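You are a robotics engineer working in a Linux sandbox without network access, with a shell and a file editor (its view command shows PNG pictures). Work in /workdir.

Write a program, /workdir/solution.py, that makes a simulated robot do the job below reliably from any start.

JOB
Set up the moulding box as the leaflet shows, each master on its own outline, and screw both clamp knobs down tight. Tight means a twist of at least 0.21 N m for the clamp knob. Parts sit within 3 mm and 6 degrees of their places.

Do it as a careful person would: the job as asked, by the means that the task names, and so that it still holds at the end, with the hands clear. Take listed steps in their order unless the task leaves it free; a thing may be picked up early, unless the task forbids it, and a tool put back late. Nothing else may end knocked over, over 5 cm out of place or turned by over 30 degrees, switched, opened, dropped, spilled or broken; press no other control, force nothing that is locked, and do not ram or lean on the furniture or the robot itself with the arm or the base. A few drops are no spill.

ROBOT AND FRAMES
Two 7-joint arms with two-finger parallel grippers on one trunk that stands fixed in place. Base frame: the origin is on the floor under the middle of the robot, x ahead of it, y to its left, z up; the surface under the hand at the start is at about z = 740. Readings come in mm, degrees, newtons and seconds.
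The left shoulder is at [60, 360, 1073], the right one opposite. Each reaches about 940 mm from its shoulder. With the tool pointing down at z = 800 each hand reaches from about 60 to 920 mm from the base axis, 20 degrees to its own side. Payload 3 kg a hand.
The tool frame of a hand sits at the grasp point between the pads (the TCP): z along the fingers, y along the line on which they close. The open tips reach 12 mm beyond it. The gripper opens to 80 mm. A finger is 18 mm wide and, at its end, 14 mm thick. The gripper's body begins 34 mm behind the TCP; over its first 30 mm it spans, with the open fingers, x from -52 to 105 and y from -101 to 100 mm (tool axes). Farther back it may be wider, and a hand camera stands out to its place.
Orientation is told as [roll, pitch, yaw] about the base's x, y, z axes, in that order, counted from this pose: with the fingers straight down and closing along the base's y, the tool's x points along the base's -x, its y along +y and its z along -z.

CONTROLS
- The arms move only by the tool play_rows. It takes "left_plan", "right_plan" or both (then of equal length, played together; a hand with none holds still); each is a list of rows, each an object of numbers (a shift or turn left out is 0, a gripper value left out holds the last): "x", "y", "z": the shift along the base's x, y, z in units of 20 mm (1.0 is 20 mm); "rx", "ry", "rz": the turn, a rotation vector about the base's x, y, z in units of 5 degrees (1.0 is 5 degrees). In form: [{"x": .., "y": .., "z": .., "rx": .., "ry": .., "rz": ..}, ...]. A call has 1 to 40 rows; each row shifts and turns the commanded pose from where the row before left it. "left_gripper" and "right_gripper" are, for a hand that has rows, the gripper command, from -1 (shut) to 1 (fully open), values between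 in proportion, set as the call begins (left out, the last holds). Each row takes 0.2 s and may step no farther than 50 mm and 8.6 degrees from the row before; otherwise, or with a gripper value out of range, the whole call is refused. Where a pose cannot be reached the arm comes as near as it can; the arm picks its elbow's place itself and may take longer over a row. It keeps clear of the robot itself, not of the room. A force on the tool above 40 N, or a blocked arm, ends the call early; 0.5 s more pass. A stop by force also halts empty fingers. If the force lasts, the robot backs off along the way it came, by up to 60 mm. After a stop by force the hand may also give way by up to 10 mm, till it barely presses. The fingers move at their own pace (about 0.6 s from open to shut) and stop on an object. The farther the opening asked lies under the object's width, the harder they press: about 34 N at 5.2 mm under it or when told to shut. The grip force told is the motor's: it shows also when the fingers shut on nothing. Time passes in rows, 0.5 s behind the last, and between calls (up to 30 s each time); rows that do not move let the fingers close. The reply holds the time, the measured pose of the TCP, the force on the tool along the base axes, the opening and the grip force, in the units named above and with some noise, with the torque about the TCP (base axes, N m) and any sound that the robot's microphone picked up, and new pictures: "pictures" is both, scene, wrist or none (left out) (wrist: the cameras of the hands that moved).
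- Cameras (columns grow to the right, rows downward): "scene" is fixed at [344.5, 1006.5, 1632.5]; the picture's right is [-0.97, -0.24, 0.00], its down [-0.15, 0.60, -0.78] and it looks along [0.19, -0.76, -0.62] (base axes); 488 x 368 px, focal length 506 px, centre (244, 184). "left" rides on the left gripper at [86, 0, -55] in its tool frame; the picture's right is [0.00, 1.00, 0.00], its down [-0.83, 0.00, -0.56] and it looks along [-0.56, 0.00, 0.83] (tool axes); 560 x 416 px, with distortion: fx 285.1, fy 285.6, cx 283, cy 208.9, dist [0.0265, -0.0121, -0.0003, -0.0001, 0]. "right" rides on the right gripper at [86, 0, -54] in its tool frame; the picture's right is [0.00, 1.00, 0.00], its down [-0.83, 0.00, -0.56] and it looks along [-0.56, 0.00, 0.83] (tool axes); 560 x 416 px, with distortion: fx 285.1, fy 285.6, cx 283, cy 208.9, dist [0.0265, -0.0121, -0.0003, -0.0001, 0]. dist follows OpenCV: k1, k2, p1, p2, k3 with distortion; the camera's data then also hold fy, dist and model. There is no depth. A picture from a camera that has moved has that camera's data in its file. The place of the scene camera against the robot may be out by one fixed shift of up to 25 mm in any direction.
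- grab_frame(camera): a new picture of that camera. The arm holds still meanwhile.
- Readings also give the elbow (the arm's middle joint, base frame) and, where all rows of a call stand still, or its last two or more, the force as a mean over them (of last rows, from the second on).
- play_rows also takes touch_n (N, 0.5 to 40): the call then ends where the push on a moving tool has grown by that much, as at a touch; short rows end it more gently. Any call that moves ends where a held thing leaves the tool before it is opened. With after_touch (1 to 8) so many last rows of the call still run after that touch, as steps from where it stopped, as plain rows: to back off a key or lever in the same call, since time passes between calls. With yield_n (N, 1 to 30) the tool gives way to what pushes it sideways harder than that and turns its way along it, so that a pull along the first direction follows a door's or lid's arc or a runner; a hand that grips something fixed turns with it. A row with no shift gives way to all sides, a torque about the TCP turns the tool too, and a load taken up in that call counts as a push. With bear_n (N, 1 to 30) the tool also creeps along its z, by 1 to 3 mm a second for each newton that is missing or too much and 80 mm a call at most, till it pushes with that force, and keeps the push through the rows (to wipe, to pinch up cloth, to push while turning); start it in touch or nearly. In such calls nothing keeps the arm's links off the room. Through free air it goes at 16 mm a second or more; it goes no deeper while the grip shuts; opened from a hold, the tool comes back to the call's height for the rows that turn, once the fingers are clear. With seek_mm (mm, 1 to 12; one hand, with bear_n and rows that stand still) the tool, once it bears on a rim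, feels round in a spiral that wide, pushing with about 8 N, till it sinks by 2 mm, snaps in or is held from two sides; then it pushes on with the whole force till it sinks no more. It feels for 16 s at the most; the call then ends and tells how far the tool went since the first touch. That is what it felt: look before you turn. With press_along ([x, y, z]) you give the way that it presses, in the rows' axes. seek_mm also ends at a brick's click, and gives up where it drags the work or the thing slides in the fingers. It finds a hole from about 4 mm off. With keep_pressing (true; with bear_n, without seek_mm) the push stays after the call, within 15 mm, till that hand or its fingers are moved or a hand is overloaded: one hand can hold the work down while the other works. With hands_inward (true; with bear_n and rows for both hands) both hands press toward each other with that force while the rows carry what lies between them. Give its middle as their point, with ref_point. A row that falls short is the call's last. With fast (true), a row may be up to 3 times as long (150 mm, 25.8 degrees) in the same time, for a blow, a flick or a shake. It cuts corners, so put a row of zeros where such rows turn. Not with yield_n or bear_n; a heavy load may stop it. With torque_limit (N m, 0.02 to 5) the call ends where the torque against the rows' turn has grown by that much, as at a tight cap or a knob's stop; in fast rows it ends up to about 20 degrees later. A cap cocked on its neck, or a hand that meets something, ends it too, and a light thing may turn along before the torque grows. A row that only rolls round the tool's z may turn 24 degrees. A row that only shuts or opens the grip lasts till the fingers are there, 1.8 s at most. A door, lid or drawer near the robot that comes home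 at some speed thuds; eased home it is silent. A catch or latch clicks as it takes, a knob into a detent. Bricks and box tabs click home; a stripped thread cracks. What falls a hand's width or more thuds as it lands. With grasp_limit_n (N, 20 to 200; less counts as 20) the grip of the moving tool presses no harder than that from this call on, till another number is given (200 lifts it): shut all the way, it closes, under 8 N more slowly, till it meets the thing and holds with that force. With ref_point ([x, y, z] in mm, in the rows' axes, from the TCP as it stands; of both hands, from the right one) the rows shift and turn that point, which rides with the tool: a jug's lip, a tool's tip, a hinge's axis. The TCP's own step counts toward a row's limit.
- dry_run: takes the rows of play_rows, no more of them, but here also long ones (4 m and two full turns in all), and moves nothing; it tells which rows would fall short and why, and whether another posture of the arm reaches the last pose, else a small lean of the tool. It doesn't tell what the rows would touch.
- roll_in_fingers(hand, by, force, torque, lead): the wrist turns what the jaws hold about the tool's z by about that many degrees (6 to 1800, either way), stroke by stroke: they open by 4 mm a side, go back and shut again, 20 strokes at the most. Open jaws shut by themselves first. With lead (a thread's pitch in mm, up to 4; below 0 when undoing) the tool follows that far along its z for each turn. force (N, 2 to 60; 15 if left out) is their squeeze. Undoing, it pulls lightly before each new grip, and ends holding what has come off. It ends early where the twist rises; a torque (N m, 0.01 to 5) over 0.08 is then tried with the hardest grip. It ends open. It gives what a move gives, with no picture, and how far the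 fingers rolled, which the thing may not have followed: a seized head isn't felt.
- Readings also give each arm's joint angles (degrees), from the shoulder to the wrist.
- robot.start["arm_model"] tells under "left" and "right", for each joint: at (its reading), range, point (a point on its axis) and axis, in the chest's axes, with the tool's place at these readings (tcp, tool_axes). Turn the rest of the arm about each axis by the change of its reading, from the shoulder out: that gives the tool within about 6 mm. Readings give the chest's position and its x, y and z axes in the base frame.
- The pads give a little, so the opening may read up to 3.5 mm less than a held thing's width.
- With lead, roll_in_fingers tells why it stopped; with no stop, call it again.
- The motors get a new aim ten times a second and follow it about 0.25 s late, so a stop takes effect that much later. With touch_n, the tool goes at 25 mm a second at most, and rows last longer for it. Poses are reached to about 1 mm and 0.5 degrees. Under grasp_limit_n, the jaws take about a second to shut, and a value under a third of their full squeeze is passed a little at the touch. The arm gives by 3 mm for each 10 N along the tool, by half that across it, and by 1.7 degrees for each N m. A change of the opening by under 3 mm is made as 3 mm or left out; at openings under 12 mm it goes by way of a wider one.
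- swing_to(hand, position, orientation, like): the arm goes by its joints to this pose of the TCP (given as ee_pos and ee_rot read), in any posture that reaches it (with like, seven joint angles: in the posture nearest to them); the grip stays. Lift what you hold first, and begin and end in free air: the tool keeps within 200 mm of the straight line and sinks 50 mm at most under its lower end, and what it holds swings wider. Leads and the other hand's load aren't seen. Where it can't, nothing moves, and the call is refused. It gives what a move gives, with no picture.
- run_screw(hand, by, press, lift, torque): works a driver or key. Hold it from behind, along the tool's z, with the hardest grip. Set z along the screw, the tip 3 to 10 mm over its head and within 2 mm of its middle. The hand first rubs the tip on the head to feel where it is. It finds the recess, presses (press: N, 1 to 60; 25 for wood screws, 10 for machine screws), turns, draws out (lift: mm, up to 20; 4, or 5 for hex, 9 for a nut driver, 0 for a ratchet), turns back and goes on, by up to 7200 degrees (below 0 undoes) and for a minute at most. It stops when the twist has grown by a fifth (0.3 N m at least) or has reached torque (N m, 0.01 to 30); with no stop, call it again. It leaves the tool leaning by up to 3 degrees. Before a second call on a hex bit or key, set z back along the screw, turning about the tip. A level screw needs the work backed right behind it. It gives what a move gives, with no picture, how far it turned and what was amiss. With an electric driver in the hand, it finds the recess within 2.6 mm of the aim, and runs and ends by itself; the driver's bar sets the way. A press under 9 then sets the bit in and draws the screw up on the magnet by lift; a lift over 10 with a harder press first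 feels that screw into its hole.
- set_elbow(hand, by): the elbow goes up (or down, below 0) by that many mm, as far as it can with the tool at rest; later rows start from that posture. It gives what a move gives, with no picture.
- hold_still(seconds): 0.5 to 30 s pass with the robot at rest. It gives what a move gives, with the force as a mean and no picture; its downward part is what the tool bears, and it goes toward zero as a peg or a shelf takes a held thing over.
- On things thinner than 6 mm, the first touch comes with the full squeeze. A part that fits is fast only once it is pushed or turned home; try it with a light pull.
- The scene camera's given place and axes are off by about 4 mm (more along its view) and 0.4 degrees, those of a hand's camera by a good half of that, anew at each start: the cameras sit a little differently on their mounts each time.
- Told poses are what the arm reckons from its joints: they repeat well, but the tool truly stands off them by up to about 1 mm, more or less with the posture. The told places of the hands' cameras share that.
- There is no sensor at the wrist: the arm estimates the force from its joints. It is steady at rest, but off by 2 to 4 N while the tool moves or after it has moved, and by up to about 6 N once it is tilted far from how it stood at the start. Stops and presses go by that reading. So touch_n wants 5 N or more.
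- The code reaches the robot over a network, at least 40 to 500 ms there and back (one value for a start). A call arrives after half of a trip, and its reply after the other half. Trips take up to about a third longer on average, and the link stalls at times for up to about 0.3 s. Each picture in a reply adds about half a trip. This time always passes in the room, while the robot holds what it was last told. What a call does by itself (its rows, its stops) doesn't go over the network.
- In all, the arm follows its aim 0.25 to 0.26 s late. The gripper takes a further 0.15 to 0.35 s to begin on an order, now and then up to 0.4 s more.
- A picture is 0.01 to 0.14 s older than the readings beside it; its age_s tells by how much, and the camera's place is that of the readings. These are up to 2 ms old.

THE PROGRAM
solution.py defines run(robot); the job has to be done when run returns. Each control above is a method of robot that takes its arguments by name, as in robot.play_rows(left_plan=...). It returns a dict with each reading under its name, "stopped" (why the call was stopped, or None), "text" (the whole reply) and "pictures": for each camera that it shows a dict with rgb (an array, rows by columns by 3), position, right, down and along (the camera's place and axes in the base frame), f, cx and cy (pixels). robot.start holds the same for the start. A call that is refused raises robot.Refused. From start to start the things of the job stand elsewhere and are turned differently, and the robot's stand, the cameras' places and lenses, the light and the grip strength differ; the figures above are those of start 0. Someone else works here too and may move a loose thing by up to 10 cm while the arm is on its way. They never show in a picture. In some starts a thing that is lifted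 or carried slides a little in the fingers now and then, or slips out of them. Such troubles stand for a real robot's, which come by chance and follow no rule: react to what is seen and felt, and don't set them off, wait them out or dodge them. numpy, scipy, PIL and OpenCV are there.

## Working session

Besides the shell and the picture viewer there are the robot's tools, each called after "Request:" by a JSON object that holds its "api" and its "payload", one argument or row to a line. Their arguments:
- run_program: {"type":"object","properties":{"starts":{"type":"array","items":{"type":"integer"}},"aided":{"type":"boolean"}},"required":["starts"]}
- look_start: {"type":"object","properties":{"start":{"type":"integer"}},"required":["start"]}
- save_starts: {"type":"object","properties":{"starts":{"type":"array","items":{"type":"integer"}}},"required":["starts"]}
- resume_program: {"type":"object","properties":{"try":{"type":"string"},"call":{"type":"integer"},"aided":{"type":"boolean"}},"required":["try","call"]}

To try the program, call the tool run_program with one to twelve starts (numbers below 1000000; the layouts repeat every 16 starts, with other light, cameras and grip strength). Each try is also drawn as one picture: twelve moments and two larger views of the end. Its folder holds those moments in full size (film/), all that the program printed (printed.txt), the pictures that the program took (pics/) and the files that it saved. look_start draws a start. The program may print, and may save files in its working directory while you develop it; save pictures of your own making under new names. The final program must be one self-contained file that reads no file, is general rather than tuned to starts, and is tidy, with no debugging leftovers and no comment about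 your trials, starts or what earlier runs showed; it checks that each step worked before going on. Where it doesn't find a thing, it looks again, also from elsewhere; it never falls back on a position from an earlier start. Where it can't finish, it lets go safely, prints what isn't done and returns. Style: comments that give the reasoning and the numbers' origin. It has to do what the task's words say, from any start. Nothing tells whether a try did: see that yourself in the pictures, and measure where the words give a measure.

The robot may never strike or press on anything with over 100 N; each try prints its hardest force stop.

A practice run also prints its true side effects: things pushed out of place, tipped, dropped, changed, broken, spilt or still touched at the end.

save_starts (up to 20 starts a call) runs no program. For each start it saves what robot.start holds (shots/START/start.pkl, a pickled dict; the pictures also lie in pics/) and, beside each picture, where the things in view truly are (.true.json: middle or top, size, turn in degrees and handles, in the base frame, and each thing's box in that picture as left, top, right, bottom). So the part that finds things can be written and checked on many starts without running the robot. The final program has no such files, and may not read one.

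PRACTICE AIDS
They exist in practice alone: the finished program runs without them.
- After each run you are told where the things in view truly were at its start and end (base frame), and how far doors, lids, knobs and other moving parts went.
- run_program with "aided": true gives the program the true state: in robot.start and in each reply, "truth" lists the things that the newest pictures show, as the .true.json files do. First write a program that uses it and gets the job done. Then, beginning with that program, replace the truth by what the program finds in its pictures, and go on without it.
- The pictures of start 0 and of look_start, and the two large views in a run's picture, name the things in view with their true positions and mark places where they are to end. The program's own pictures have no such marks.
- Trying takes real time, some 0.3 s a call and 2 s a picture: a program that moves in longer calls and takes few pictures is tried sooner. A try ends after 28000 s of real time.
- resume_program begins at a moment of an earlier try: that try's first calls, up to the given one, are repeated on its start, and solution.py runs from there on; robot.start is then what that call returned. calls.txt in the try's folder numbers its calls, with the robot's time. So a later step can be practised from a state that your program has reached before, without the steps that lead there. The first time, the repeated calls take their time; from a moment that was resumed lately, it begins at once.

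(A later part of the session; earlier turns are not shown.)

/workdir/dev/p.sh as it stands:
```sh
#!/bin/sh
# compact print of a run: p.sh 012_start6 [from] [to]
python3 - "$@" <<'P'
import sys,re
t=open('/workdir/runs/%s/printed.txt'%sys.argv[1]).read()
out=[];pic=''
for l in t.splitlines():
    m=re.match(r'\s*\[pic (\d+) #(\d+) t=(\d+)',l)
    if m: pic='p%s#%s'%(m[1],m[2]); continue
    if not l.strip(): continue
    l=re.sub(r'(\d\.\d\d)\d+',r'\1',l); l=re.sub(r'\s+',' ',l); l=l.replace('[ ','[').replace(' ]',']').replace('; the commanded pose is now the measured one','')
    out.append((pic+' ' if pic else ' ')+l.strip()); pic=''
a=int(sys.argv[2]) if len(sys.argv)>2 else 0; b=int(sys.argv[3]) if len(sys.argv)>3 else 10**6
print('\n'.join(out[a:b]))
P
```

```bash
cd /workdir; dev/p.sh 015_start233 | grep -v "firm \|slid \|^ board\|#[0-9]* board\|^ \[" | cut -c1-150 | head -70; grep -B7 -A3 "passed its limit" runs/015_start233/replies.txt | cut -c1-430
```

```text
p3#10 find board [671.3 199.8 740.] 86.0 [0.78 0.61 4469.96]
p6#19 calibrate right [-1.46 -0.71 -0.2 0.1 -0.64 -1.56 -0.13 -0.14 -0.35] [0.85 0.68 9190.28]
 calibrate right [-1.54 -0.83 -0.29 0.66 -0.25 -1.58 -0.06 -0.26 -0.3] [0.74 0.57 9266.66]
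p9#29 calibrate left [1.61 0.28 0.17 -0.48 0.68 0.12 0.1 0.01 -0.04] [0.89 0.7 12175.49]
 calibrate left [1.52 0.29 0.19 -0.3 0.99 0.03 0.14 -0.01 -0.08] [0.78 0.58 12133.17]
 found 0.75 clamp strap [525.3 371.9 745.] -164.9 [0.96 0.96 523.4]
 found 0.75 end wall [609.6 521.7 762.] 77.5 [0.97 0.95 800.89]
 found 0.75 clamp knob [655.4 -95. 748.5] 38.8 [0.93 0.93 306.53]
 found 0.75 long wall [676.8 493.4 762.] 97.7 [0.96 0.91 554.04]
 found 0.75 clamp strap [513. 599.4 745.] -143.8 [0.88 0.88 205.76]
 found 0.75 clamp knob [531.5 -216.7 748.5] 39.4 [0.84 0.84 145.22]
 found 0.75 butterfly master [841.2 -38.2 749.3] 91.8 [0.82 0.82 320.74]
 found 0.75 frog master [545.7 -41.7 748.8] -154.2 [0.79 0.78 384.91]
 found 0.4 end wall [546.5 501.3 762.] 65.1 [0.9 0.72 348.16]
 found 0.4 heart master [796.5 151. 749.3] -101.6 [0.73 0.71 745.23]
p16#52 guess long wall [986. -81. 741.] tilt 87 [0.69 0.67 648.43]
 guess long wall [914. -103. 762.] tilt 0 [0.33 0.22 269.79]
 guess long wall [685. 158. 787.] tilt 82 [0.28 0.18 1627.11]
p19#61 [991.4 -82.9 745.] tilt 90 [0.38 0.33 2091.08] 0.33
 examined long wall [991.4 -83. 745.] tilt 90 -4 [0.4 0.35 2072.83] support 0.0
p22#69 [963.8 -88.9 845.] tilt 90 [0.17 0.11 1643.87] 0.11
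 examined long wall [817.9 -294.3 762.] tilt 0 0 [0.4 0.39 1323.7] support inf
p25#78 [714.8 196.5 763.5] tilt 13 [0.43 0.3 1276.59] 0.0
 examined long wall [686.1 154.6 788.8] tilt 85 -72 [0.23 0.11 1906.36] support 0.0
p26#82 take frog master left cost 7.0 lean 0 [2.3 0. -0.] [0. 0. -1.4] [0.89 0.77 356.63]
 width 31.8 for 32.7 36.7 [0.4 0.3 -1.]
 stopped [0.13 -0.68 0.87] high -0.3
 placed frog master [-0.15 0.19 0.07] [-0.7 0.5 -1.4] [0.93 0.93 350.33]
p30#99 take heart master left cost 8.1 lean 0 [0. 0.1 0.] [-0. -0. 3.7] [0.91 0.87 393.29]
 width 37.4 for 38.5 36.9 [0.5 0. -1.3]
 stopped [-0.41 -0.57 3.91] high 3.5
 RUB 0 [-1.61 -0.47 0.41] high 0.0 stopped in row 5 (left hand): the force on the tool passed its limit at 40 N (the readings are from after the stop)
 placed heart master [0.98 0.52 1.22] [0.3 -0.4 -0.] [0.94 0.88 387.97]
p34#120 take butterfly master right cost 19.9 lean 30 [0.5 0.7 0.] [0. -0. 1.2] [0.66 0.65 360.97]
 width 43.4 for 44.2 36.8 [-0.5 -0.4 -0.6]
 stopped [0.95 0.11 -0.26] high 0.0
 placed butterfly master [0.21 -0.04 0.19] [0.6 0.2 -0.8] [0.83 0.83 354.77]
p38#138 take long wall left cost 2.6 lean 0 [0.6 -0.2 0.] [0. -0. -0.] [0.96 0.81 799.68]
 width 9.9 for 10.0 36.8 [-0. 0.4 -0.1]
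 stopped [0.25 -0.3 1.01] high 0.0
 placed long wall [-0. -0.27 0.55] [-0.1 -0.6 -0.2] [0.96 0.9 772.13]
p48#172 guess long wall [991. -101. 762.] tilt 0 [0.43 0.34 359.36]
p51#181 [989.3 -100. 762.] tilt 0 [0.38 0.32 1750.6] 0.32
 examined long wall [990.2 -83.1 745.] tilt 90 -4 [0.42 0.37 2091.19] support 0.0
 Trouble: the long wall is not to be found.
p54#191 placed long wall [0.89 0.02 -0.65] [-0.3 0. -0.1] [0.97 0.87 1264.4]
 placed butterfly master [-0.15 0.44 -0.07] [0.5 0. -0.8] [0.91 0.91 653.95]
 placed heart master [0.78 0.33 0.03] [-0. -0.4 0.8] [0.92 0.89 618.63]
 placed frog master [0.04 0.46 -0.2] [0. -0.6 -0.5] [0.94 0.94 588.87]
p61#213 guess long wall [987. -81. 740.] tilt 89 [0.71 0.7 586.43]
 guess long wall [936. -97. 762.] tilt 0 [0.34 0.29 468.4]
p64#222 [991.3 -82.9 745.] tilt 90 [0.38 0.33 2092.27] 0.33
 examined long wall [991.3 -82.9 745.] tilt 90 -4 [0.41 0.37 2081.13] support 0.0
p67#230 [935.7 -96.6 762.] tilt 0 [0.27 0.2 1912.95] 0.2
 examined long wall [841.1 -294.8 762.] tilt 0 0 [0.38 0.38 1415.71] support inf
 Trouble: the long wall is not to be found.
p70#240 placed long wall [0.83 0.01 0.13] [-0.6 0. -0.1] [0.97 0.87 1242.23]
 placed butterfly master [-0.11 0.35 0.43] [0.5 0.1 -0.9] [0.91 0.91 660.31]
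 placed heart master [0.81 0.22 0.43] [-0.1 -0.1 0.9] [0.92 0.88 612.62]
 placed frog master [0.11 0.5 0.21] [-0.2 -0.1 -0.5] [0.93 0.93 594.87]
p77#262 guess long wall [983. -82. 743.] tilt 88 [0.69 0.67 650.77]
 guess long wall [914. -103. 762.] tilt 0 [0.29 0.2 636.18]
p80#272 [991.7 -82.9 745.] tilt 90 [0.39 0.34 2120.47] 0.34
 examined long wall [988.9 -83.7 746.6] tilt 90 177 [0.42 0.37 2063.34] support 0.0
p83#280 [972.2 -83.3 845.] tilt 90 [0.17 0.1 1538.46] 0.1
 examined long wall [820.4 -294.7 762.] tilt 0 0 [0.38 0.38 1332.25] support inf
 Trouble: the long wall is not to be found.
p86#290 placed long wall [0.69 -0.11 -0.02] [-0.5 -0.1 0.] [0.97 0.87 1238.34]
 placed butterfly master [-0.27 0.33 0.39] [0.5 0. -0.8] [0.91 0.9 661.57]
 placed heart master [0.68 0.22 0.29] [-0.4 -0.2 0.7] [0.92 0.89 621.99]
#109 play_rows {'left_plan': 3}
    t: 218.2 | left_ee_pos: [669.4, 200.8, 788.2] | left_ee_rot: [-0.1, -0.3, -128.3] | left_ft_force: [0.6, -1.4, -0.6] | left_ft_torque: [0.28, 0.06, 0.12] | left_width: 37.4 | left_grasp_force: 36.9 | left_joint angles: [-1.5, 40.0, 16.4, 107.3, -18.0, 35.4, -102.2] | left joints allow a turn about the tool's z of: [130.0, -260.0]
#110 play_rows {'left_plan': 3}
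    t: 219.5 | left_ee_pos: [669.8, 200.7, 779.7] | left_ee_rot: [-0.5, 0.1, -128.3] | left_ft_force: [1.5, -0.9, 0.6] | left_ft_torque: [0.11, 0.05, 0.07] | left_width: 37.4 | left_grasp_force: 37.1 | left_joint angles: [-0.9, 41.1, 15.8, 106.8, -18.6, 35.1, -101.6] | left joints allow a turn about the tool's z of: [130.0, -260.0]
#111 play_rows {'left_plan': 7, 'touch_n': 8}
    t: 221.2 | left_ee_pos: [669.4, 200.0, 775.2] | left_ee_rot: [-0.5, 0.1, -128.3] | left_ft_force: [0.6, -1.1, 0.0] | left_ft_torque: [0.17, 0.01, 0.09] | left_width: 37.4 | left_grasp_force: 36.7 | left_joint angles: [-0.6, 41.6, 15.6, 106.6, -18.9, 34.7, -101.4] | left joints allow a turn about the tool's z of: [130.0, -260.0] | stopped in row 6 (left hand): the force on the tool changed by as much as was asked; the comma
#112 play_rows {'left_plan': 5, 'bear_n': 10, 'press_along': [0, 0, -1], 'seek_mm': 4}
    t: 230.9 | left_ee_pos: [668.2, 200.1, 771.7] | left_ee_rot: [-0.2, 0.1, -129.1] | left_ft_force: [0.1, 0.2, -0.5] | left_mean force: [-0.33, -1.8, 7.45] | left_ft_torque: [0.02, 0.06, 0.0] | left_width: 37.4 | left_grasp_force: 37.0 | left_joint angles: [-1.0, 41.9, 15.9, 107.0, -19.5, 33.8, -101.8] | left joints allow a turn about the tool's z of: [130.0, -260.0] | the left tool went since the first touch: [-1.3, 0.1, -0
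#113 play_rows {'left_plan': 1, 'left_gripper': 0.135}
    t: 232.4 | left_ee_pos: [668.2, 200.2, 771.7] | left_ee_rot: [-0.2, 0.1, -129.1] | left_ft_force: [0.1, 0.7, -0.7] | left_mean force: [0.04, 0.65, -0.48] | left_ft_torque: [-0.04, 0.08, 0.05] | left_width: 45.4 | left_grasp_force: 0.1 | left_joint angles: [-1.0, 41.9, 15.9, 107.0, -19.5, 33.8, -101.7] | left joints allow a turn about the tool's z of: [130.0, -260.0] | stops so far: 1, the hardest at 40 N
#114 play_rows {'left_plan': 5}
```

```bash
cd /workdir && ls && wc -l src/* && cat build.sh && cat dev/p.sh
```

```text
build.sh
dev
pics
runs
shots
solution.py
src
start0
  167 src/a_geometry.py
  155 src/b_kit.py
  495 src/c_vision.py
  191 src/d_arm.py
  340 src/e_planning.py
  319 src/f_scene.py
  342 src/g_job.py
    2 src/z_main.py
 2011 total
#!/bin/sh
cd /workdir; python3 - "$@" <<'P'
import glob,sys
files=sorted(glob.glob('src/[a-x]_*.py'))+(sys.argv[1:] or glob.glob('src/z_*.py'))
s='\n\n\n'.join(open(f).read().strip('\n') for f in files)+'\n'
if not sys.argv[1:]: s=''.join(l for l in s.splitlines(True) if not l.rstrip().endswith('# DEBUG'))
open('solution.py','w').write(s)
P
#!/bin/sh
# compact print of a run: p.sh 012_start6 [from] [to]
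python3 - "$@" <<'P'
import sys,re
t=open('/workdir/runs/%s/printed.txt'%sys.argv[1]).read()
out=[];pic=''
for l in t.splitlines():
    m=re.match(r'\s*\[pic (\d+) #(\d+) t=(\d+)',l)
    if m: pic='p%s#%s'%(m[1],m[2]); continue
    if not l.strip(): continue
    l=re.sub(r'(\d\.\d\d)\d+',r'\1',l); l=re.sub(r'\s+',' ',l); l=l.replace('[ ','[').replace(' ]',']').replace('; the commanded pose is now the measured one','')
    out.append((pic+' ' if pic else ' ')+l.strip()); pic=''
a=int(sys.argv[2]) if len(sys.argv)>2 else 0; b=int(sys.argv[3]) if len(sys.argv)>3 else 10**6
print('\n'.join(out[a:b]))
P
```

```bash
cd /workdir && cat src/a_geometry.py src/b_kit.py
```

```text
"""Set up the moulding box.

Lengths are in mm, angles in degrees, poses are 4 x 4 matrices.
"""
import copy
import itertools
from collections import namedtuple

import cv2
import numpy as np
from scipy.ndimage import gaussian_filter, maximum_filter
from scipy.spatial.transform import Rotation


class Trouble(Exception):
    """A step did not go as it should: look again and try again."""


class NotFound(Trouble):
    """A search or a plan came to nothing, which is seldom better the next time."""


# ---------------------------------------------------------------- geometry

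TABLE = 740.0  # height of the table top, as the task gives it
UP = np.array([0.0, 0.0, 1.0])


def shift(x=0.0, y=0.0, z=0.0):
    pose = np.eye(4)
    pose[:3, 3] = x, y, z
    return pose


def spin(vector):
    """The turn by a rotation vector in degrees."""
    pose = np.eye(4)
    pose[:3, :3] = cv2.Rodrigues(np.radians(np.asarray(vector, float)))[0]
    return pose


def turn(x=0.0, y=0.0, z=0.0):
    """The turn about the fixed x, y and z axes, in that order."""
    return spin((0, 0, z)) @ spin((0, y, 0)) @ spin((x, 0, 0))


def nudge(six):
    """A small motion from three shifts and a rotation vector."""
    return shift(*six[:3]) @ spin(six[3:])


def turn_between(a, b):
    """The rotation vector, in base axes, that takes pose a to pose b."""
    return np.degrees(Rotation.from_matrix(b[:3, :3] @ a[:3, :3].T).as_rotvec())


def invert(pose):
    return np.linalg.inv(pose)


def moved(pose, points):
    return np.asarray(points, float) @ pose[:3, :3].T + pose[:3, 3]


def upended(up):
    """The least turn after which this direction of a thing points up."""
    pose = np.eye(4)
    pose[:3, :3] = Rotation.align_vectors([(0, 0, 1)], [up])[0].as_matrix()
    return pose


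def about(point, motion):
    """The motion, with its turn taken about this point."""
    return shift(*point) @ motion @ shift(*-np.asarray(point))


def apart(a, b):
    """The distance and the angle between two poses."""
    return length(a[:3, 3] - b[:3, 3]), length(turn_between(a, b))


def tilt(pose):
    return np.degrees(np.arccos(np.clip(pose[2, 2], -1, 1)))


def heading(pose):
    return np.degrees(np.arctan2(pose[1, 0], pose[0, 0]))


def wrap(angle, period=360.0):
    return (angle + period / 2) % period - period / 2


def length(vector):
    return float(np.linalg.norm(vector))


def unit(vector):
    return vector / (length(vector) + 1e-9)


def ramp(value, low, high):
    """0 at low, 1 at high, linear in between."""
    return np.clip((value - low) / (high - low), 0, 1)


def rectangle(x0, x1, y0, y1):
    return np.array([[x0, y0], [x1, y0], [x1, y1], [x0, y1]], float)


def circle(radius, x=0.0, lobes=0.0, corners=16):
    """A round outline about (x, 0), with six lobes of the given height."""
    angle = np.linspace(0, 2 * np.pi, corners, endpoint=False)
    radius = radius + lobes * np.cos(6 * angle)
    return np.c_[x + radius * np.cos(angle), radius * np.sin(angle)]


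def inset(outline, by):
    """The anticlockwise outline drawn inward by so much."""
    side = np.roll(outline, -1, 0) - outline
    side /= np.linalg.norm(side, axis=1)[:, None]
    after = side[:, ::-1] * (-1, 1)
    before = np.roll(after, 1, 0)
    return outline + by * (after + before) / (1 + (after * before).sum(1))[:, None]


def loft(outline, *levels, pose=np.eye(4)):
    """A solid as a stack of rings: the outline at each (height, inset)."""
    rings = [np.c_[inset(outline, by), np.full(len(outline), z)] for z, by in levels]
    return moved(pose, rings)


def prism(outline, bottom, top):
    return loft(outline, (bottom, 0), (top, 0))


def along_lines(starts, ends, spacing):
    """Evenly spread points on line segments, and the step vector at each."""
    points, steps = [], []
    for start, end in zip(starts, ends):
        count = max(1, round(length(end - start) / spacing))
        step = (end - start) / count
        points.append(start + np.outer(np.arange(count) + 0.5, step))
        steps.append(np.tile(step, (count, 1)))
    return np.vstack(points), np.vstack(steps)


def edge_points(solids, spacing):
    """Points and steps along all edges of some solids."""
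    starts, ends = [], []
    for rings in solids:
        starts += [rings.reshape(-1, 3), rings[:-1].reshape(-1, 3)]
        ends += [np.roll(rings, -1, 1).reshape(-1, 3), rings[1:].reshape(-1, 3)]
    return along_lines(np.vstack(starts), np.vstack(ends), spacing)


def skin_points(rings, spacing=6.0):
    """Points all over a solid, too close together for a finger to pass between."""
    points = [edge_points([rings], spacing / 2)[0]]
    for ring in (rings[0], rings[-1]):
        middle = ring.mean(0)
        axes = np.linalg.svd(ring - middle)[2][:2]
        flat = ((ring - middle) @ axes.T).astype(np.float32)
        grid = itertools.product(*map(np.arange, flat.min(0), flat.max(0), (spacing,) * 2))
        points += [middle + np.array(spot) @ axes for spot in grid
                   if cv2.pointPolygonTest(flat, tuple(map(float, spot)), False) > 0]
    return np.vstack(points)
# ---------------------------------------------------------------- the kit
# All sizes were measured in rectified close-up pictures of the kit. Each
# shape stands upright in its own frame, with the origin under its middle.


def traced(text):
    return np.array([pair.split(",") for pair in text.split()], float)


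# The outlines painted on the board, each about its key. A master is 0.2 mm
# smaller all round than its outline.
OUTLINES = {
    "frog": traced("""
        22.2,0.1 21.2,3.0 15.2,8.5 12.3,14.4 10.4,16.5 8.5,17.3 6.0,17.6 3.2,16.5 0.3,14.7
        -2.2,14.6 -6.4,16.8 -9.1,17.0 -11.3,16.3 -12.8,14.9 -13.6,13.3 -14.7,8.6 -16.2,6.7
        -19.8,3.8 -21.0,2.5 -22.2,-0.3 -22.3,-3.7 -20.6,-7.7 -18.6,-10.0 -16.1,-12.0
        -13.0,-13.5 -8.3,-14.9 -3.0,-15.5 0.3,-15.5 6.3,-14.9 12.4,-13.2 17.6,-10.6
        19.9,-8.5 21.7,-5.7 22.4,-2.8"""),
    "heart": traced("""
        17.3,14.4 12.7,15.3 8.5,15.0 5.0,13.7 1.5,11.0 -0.3,10.6 -5.3,13.6 -7.8,14.2
        -11.2,14.5 -14.8,13.8 -16.9,12.9 -19.3,11.2 -20.7,9.9 -22.4,6.3 -22.8,3.5
        -21.8,-0.7 -19.0,-4.9 -13.2,-10.6 -1.4,-20.2 0.1,-20.8 1.9,-20.2 14.0,-9.8
        17.5,-6.0 20.1,-2.2 22.0,3.5 21.7,8.8 20.0,11.9"""),
    "butterfly": traced("""
        -20.5,11.3 -21.6,8.9 -21.8,6.9 -20.4,2.9 -18.0,-0.1 -12.0,-3.0 -11.8,-4.3
        -15.4,-6.9 -16.7,-9.4 -16.8,-12.4 -15.5,-14.7 -13.0,-16.4 -10.5,-16.9 -7.9,-16.2
        -5.7,-15.0 -3.1,-12.6 -0.9,-11.7 2.2,-11.9 6.9,-14.4 10.1,-15.3 12.6,-14.9
        14.4,-13.9 16.2,-11.5 16.4,-9.0 15.4,-6.9 12.0,-5.0 12.0,-3.8 16.8,-2.2 19.0,-0.4
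        21.6,3.1 22.7,6.8 22.2,9.0 21.0,11.0 19.3,12.4 16.8,13.3 13.8,13.2 8.1,11.5
        4.4,12.8 1.8,9.8 0.1,9.1 -1.9,9.5 -4.1,12.9 -8.0,11.8 -12.2,13.5 -14.8,14.1
        -17.8,13.5"""),
}
KEY_X = {"frog": -54.0, "heart": 0.0, "butterfly": 54.0}
BOARD_TOP, GROOVE_FLOOR = 19.0, 14.0
LONG_GROOVE_Y, END_GROOVE_X, GROOVE_HALF = 39.0, 88.5, 5.8
WALL_HEIGHT = 44.0
STUD_X, STUD_TOP = 118.0, 84.0
HEEL_X, HEEL_TOP = 140.0, 58.0  # the post under a strap's heel, level with the walls
STRAP_HOLE_X, STRAP_HEIGHT = 2.0, 10.0  # its hole for the stud; its nose points to -x
KNOB_TIGHT = HEEL_TOP + STRAP_HEIGHT  # the height of a knob that is screwed down,
KNOB_LOOSE = KNOB_TIGHT + 7.5  # and of one that rests on the start of the thread


class Shape:
    """The model of one kind of thing.

    symmetry: the turn about z after which it is the same again.
    marks: (rings, the colour within or None) for outlines on its top.
    underside: points within and around a mark that only its underside has.
    """

    def __init__(self, name, colour, solids, symmetry=360, marks=(), underside=(), spacing=0.8):
        self.name, self.colour, self.solids = name, colour, solids
        self.symmetry, self.underside = symmetry, underside
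        self.twins = [turn(z=yaw) for yaw in range(0, 360, symmetry)]
        self.corners = np.vstack([rings.reshape(-1, 3) for rings in solids])
        self.bounds = np.stack([self.corners.min(0), self.corners.max(0)], 1)
        self.middle = self.bounds.mean(1)
        self.radius = np.linalg.norm(self.corners - self.middle, axis=1).max()
        self.edges = edge_points(solids, spacing)
        self.skin = np.vstack([skin_points(rings) for rings in solids])
        self.boxes = np.array([np.c_[rings.min((0, 1)), rings.max((0, 1))] for rings in solids])
        self.marks = [(*along_lines(np.vstack(rings), np.vstack(
            [np.roll(ring, -1, 0) for ring in rings]), spacing), within) for rings, within in marks]


def master(name, shoulder, top, bevel, relief):
    """A master, with a relief on top and the dark 17 x 9 pocket for its key underneath."""
    body = loft(inset(OUTLINES[name], 0.2), (0, 0), (shoulder, 0), (top, bevel))
    pocket = [(x, y, 0) for x in (-6, -3, 0, 3, 6) for y in (-2.5, 0, 2.5)]
    rim = [(x, y, 0) for x in (-8, -4, 0, 4, 8) for y in (-7, 7)]
    return Shape(name + " master", "ochre", [body, prism(circle(6), top, relief)],
                 underside=(np.array(pocket), np.array(rim)))


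def wall(name, colour, half, notch_x, notch_up):
    """A wall 10 thick with two half-lap notches, 11.6 wide, eased at the mouth."""
    profile = [(-half, 0), (half, 0), (half, WALL_HEIGHT)]
    for x in (notch_x, -notch_x):
        profile += [(x + 7.3, WALL_HEIGHT), (x + 5.8, WALL_HEIGHT - 2), (x + 5.8, 21.5),
                    (x - 5.8, 21.5), (x - 5.8, WALL_HEIGHT - 2), (x - 7.3, WALL_HEIGHT)]
    profile = np.array(profile + [(-half, WALL_HEIGHT)], float)
    stand = turn(x=90) if notch_up else shift(z=WALL_HEIGHT) @ turn(x=-90)
    solid = loft(profile, (-5, 0.7), (-4.3, 0), (4.3, 0), (5, 0.7), pose=stand)
    return Shape(name, colour, [solid], 180)


def knob():
    """A black grip with six lobes on a brass hub."""
    grip = loft(circle(15, lobes=1, corners=48), (5, 0.7), (5.7, 0), (16, 0), (17, 1))
    hub, rim = prism(circle(6.5), 0, 5)[0], prism(circle(12), 0, 5)[1]
    return Shape("clamp knob", "black", [grip, prism(circle(9), 0, 5)], 60, underside=(hub, rim))


def board():
    """The plate with its rounded corners, its white outlines and the rims of its grooves."""
    def mirrored(quarter):
        return np.vstack([quarter, quarter[::-1] * (-1, 1), -quarter, quarter[::-1] * (1, -1)])

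    def on_top(outline):
        return prism(outline, 0, BOARD_TOP)[1]

    plate = mirrored(circle(6, corners=16)[:5] + (154, 64))
    x0, x1 = END_GROOVE_X - GROOVE_HALF, END_GROOVE_X + GROOVE_HALF
    y0, y1 = LONG_GROOVE_Y - GROOVE_HALF, LONG_GROOVE_Y + GROOVE_HALF
    rims = [rectangle(-x0, x0, -y0, y0), mirrored(np.array(
        [(x1, y0), (106, y0), (106, y1), (x1, y1), (x1, 56), (x0, 56), (x0, y1)]))]
    paint = [OUTLINES[name] + (x, 0) for name, x in KEY_X.items()]
    return Shape("board", "slate", [loft(plate, (0, 0), (BOARD_TOP - 1, 0), (BOARD_TOP, 1))],
                 marks=[(list(map(on_top, paint)), "paint"), (list(map(on_top, rims)), None)],
                 spacing=1.5)


FROG = master("frog", 15, 16.5, 1, 17.7)
HEART = master("heart", 16.8, 17.8, 0.8, 18.5)
BUTTERFLY = master("butterfly", 14, 16, 1.4, 18.5)
MASTERS = (FROG, HEART, BUTTERFLY)
LONG_WALL = wall("long wall", "white", 105, END_GROOVE_X, True)
END_WALL = wall("end wall", "blue", 55, LONG_GROOVE_Y, False)
WALLS = (LONG_WALL, END_WALL)
STRAP = Shape("clamp strap", "red", [loft(
    traced("34,-13 34,13 -18,13 -34,8 -34,-8 -18,-13"),
    (0, 0.6), (0.6, 0), (STRAP_HEIGHT - 0.6, 0), (STRAP_HEIGHT, 0.6))])
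KNOB = knob()
BOARD = board()
POSTS = Shape("posts", None, [
    prism(circle(radius, side * x), BOARD_TOP, top) for side in (-1, 1)
    for radius, x, top in ((4, STUD_X, STUD_TOP), (8, HEEL_X, HEEL_TOP),
                           (3, HEEL_X, HEEL_TOP + 9))], spacing=4)
# An A3 sheet that leans back by 27 degrees; the origin is on its lower edge.
LEAFLET = Shape("leaflet", "paper", [loft(
    rectangle(-210, 210, 0, 297), (-2, 0), (0, 0), pose=turn(x=63))], spacing=3)


class Thing:
    """A shape at a pose."""

    def __init__(self, shape, pose):
        self.shape, self.pose = shape, pose

    @property
    def middle(self):
        return moved(self.pose, self.shape.middle)

    @property
    def corners(self):
        return moved(self.pose, self.shape.corners)

    @property
    def solids(self):
        return [moved(self.pose, rings) for rings in self.shape.solids]

    def carried(self, pose):
        """The same thing, given that its own pose is told in this frame."""
        return Thing(self.shape, pose @ self.pose)
```

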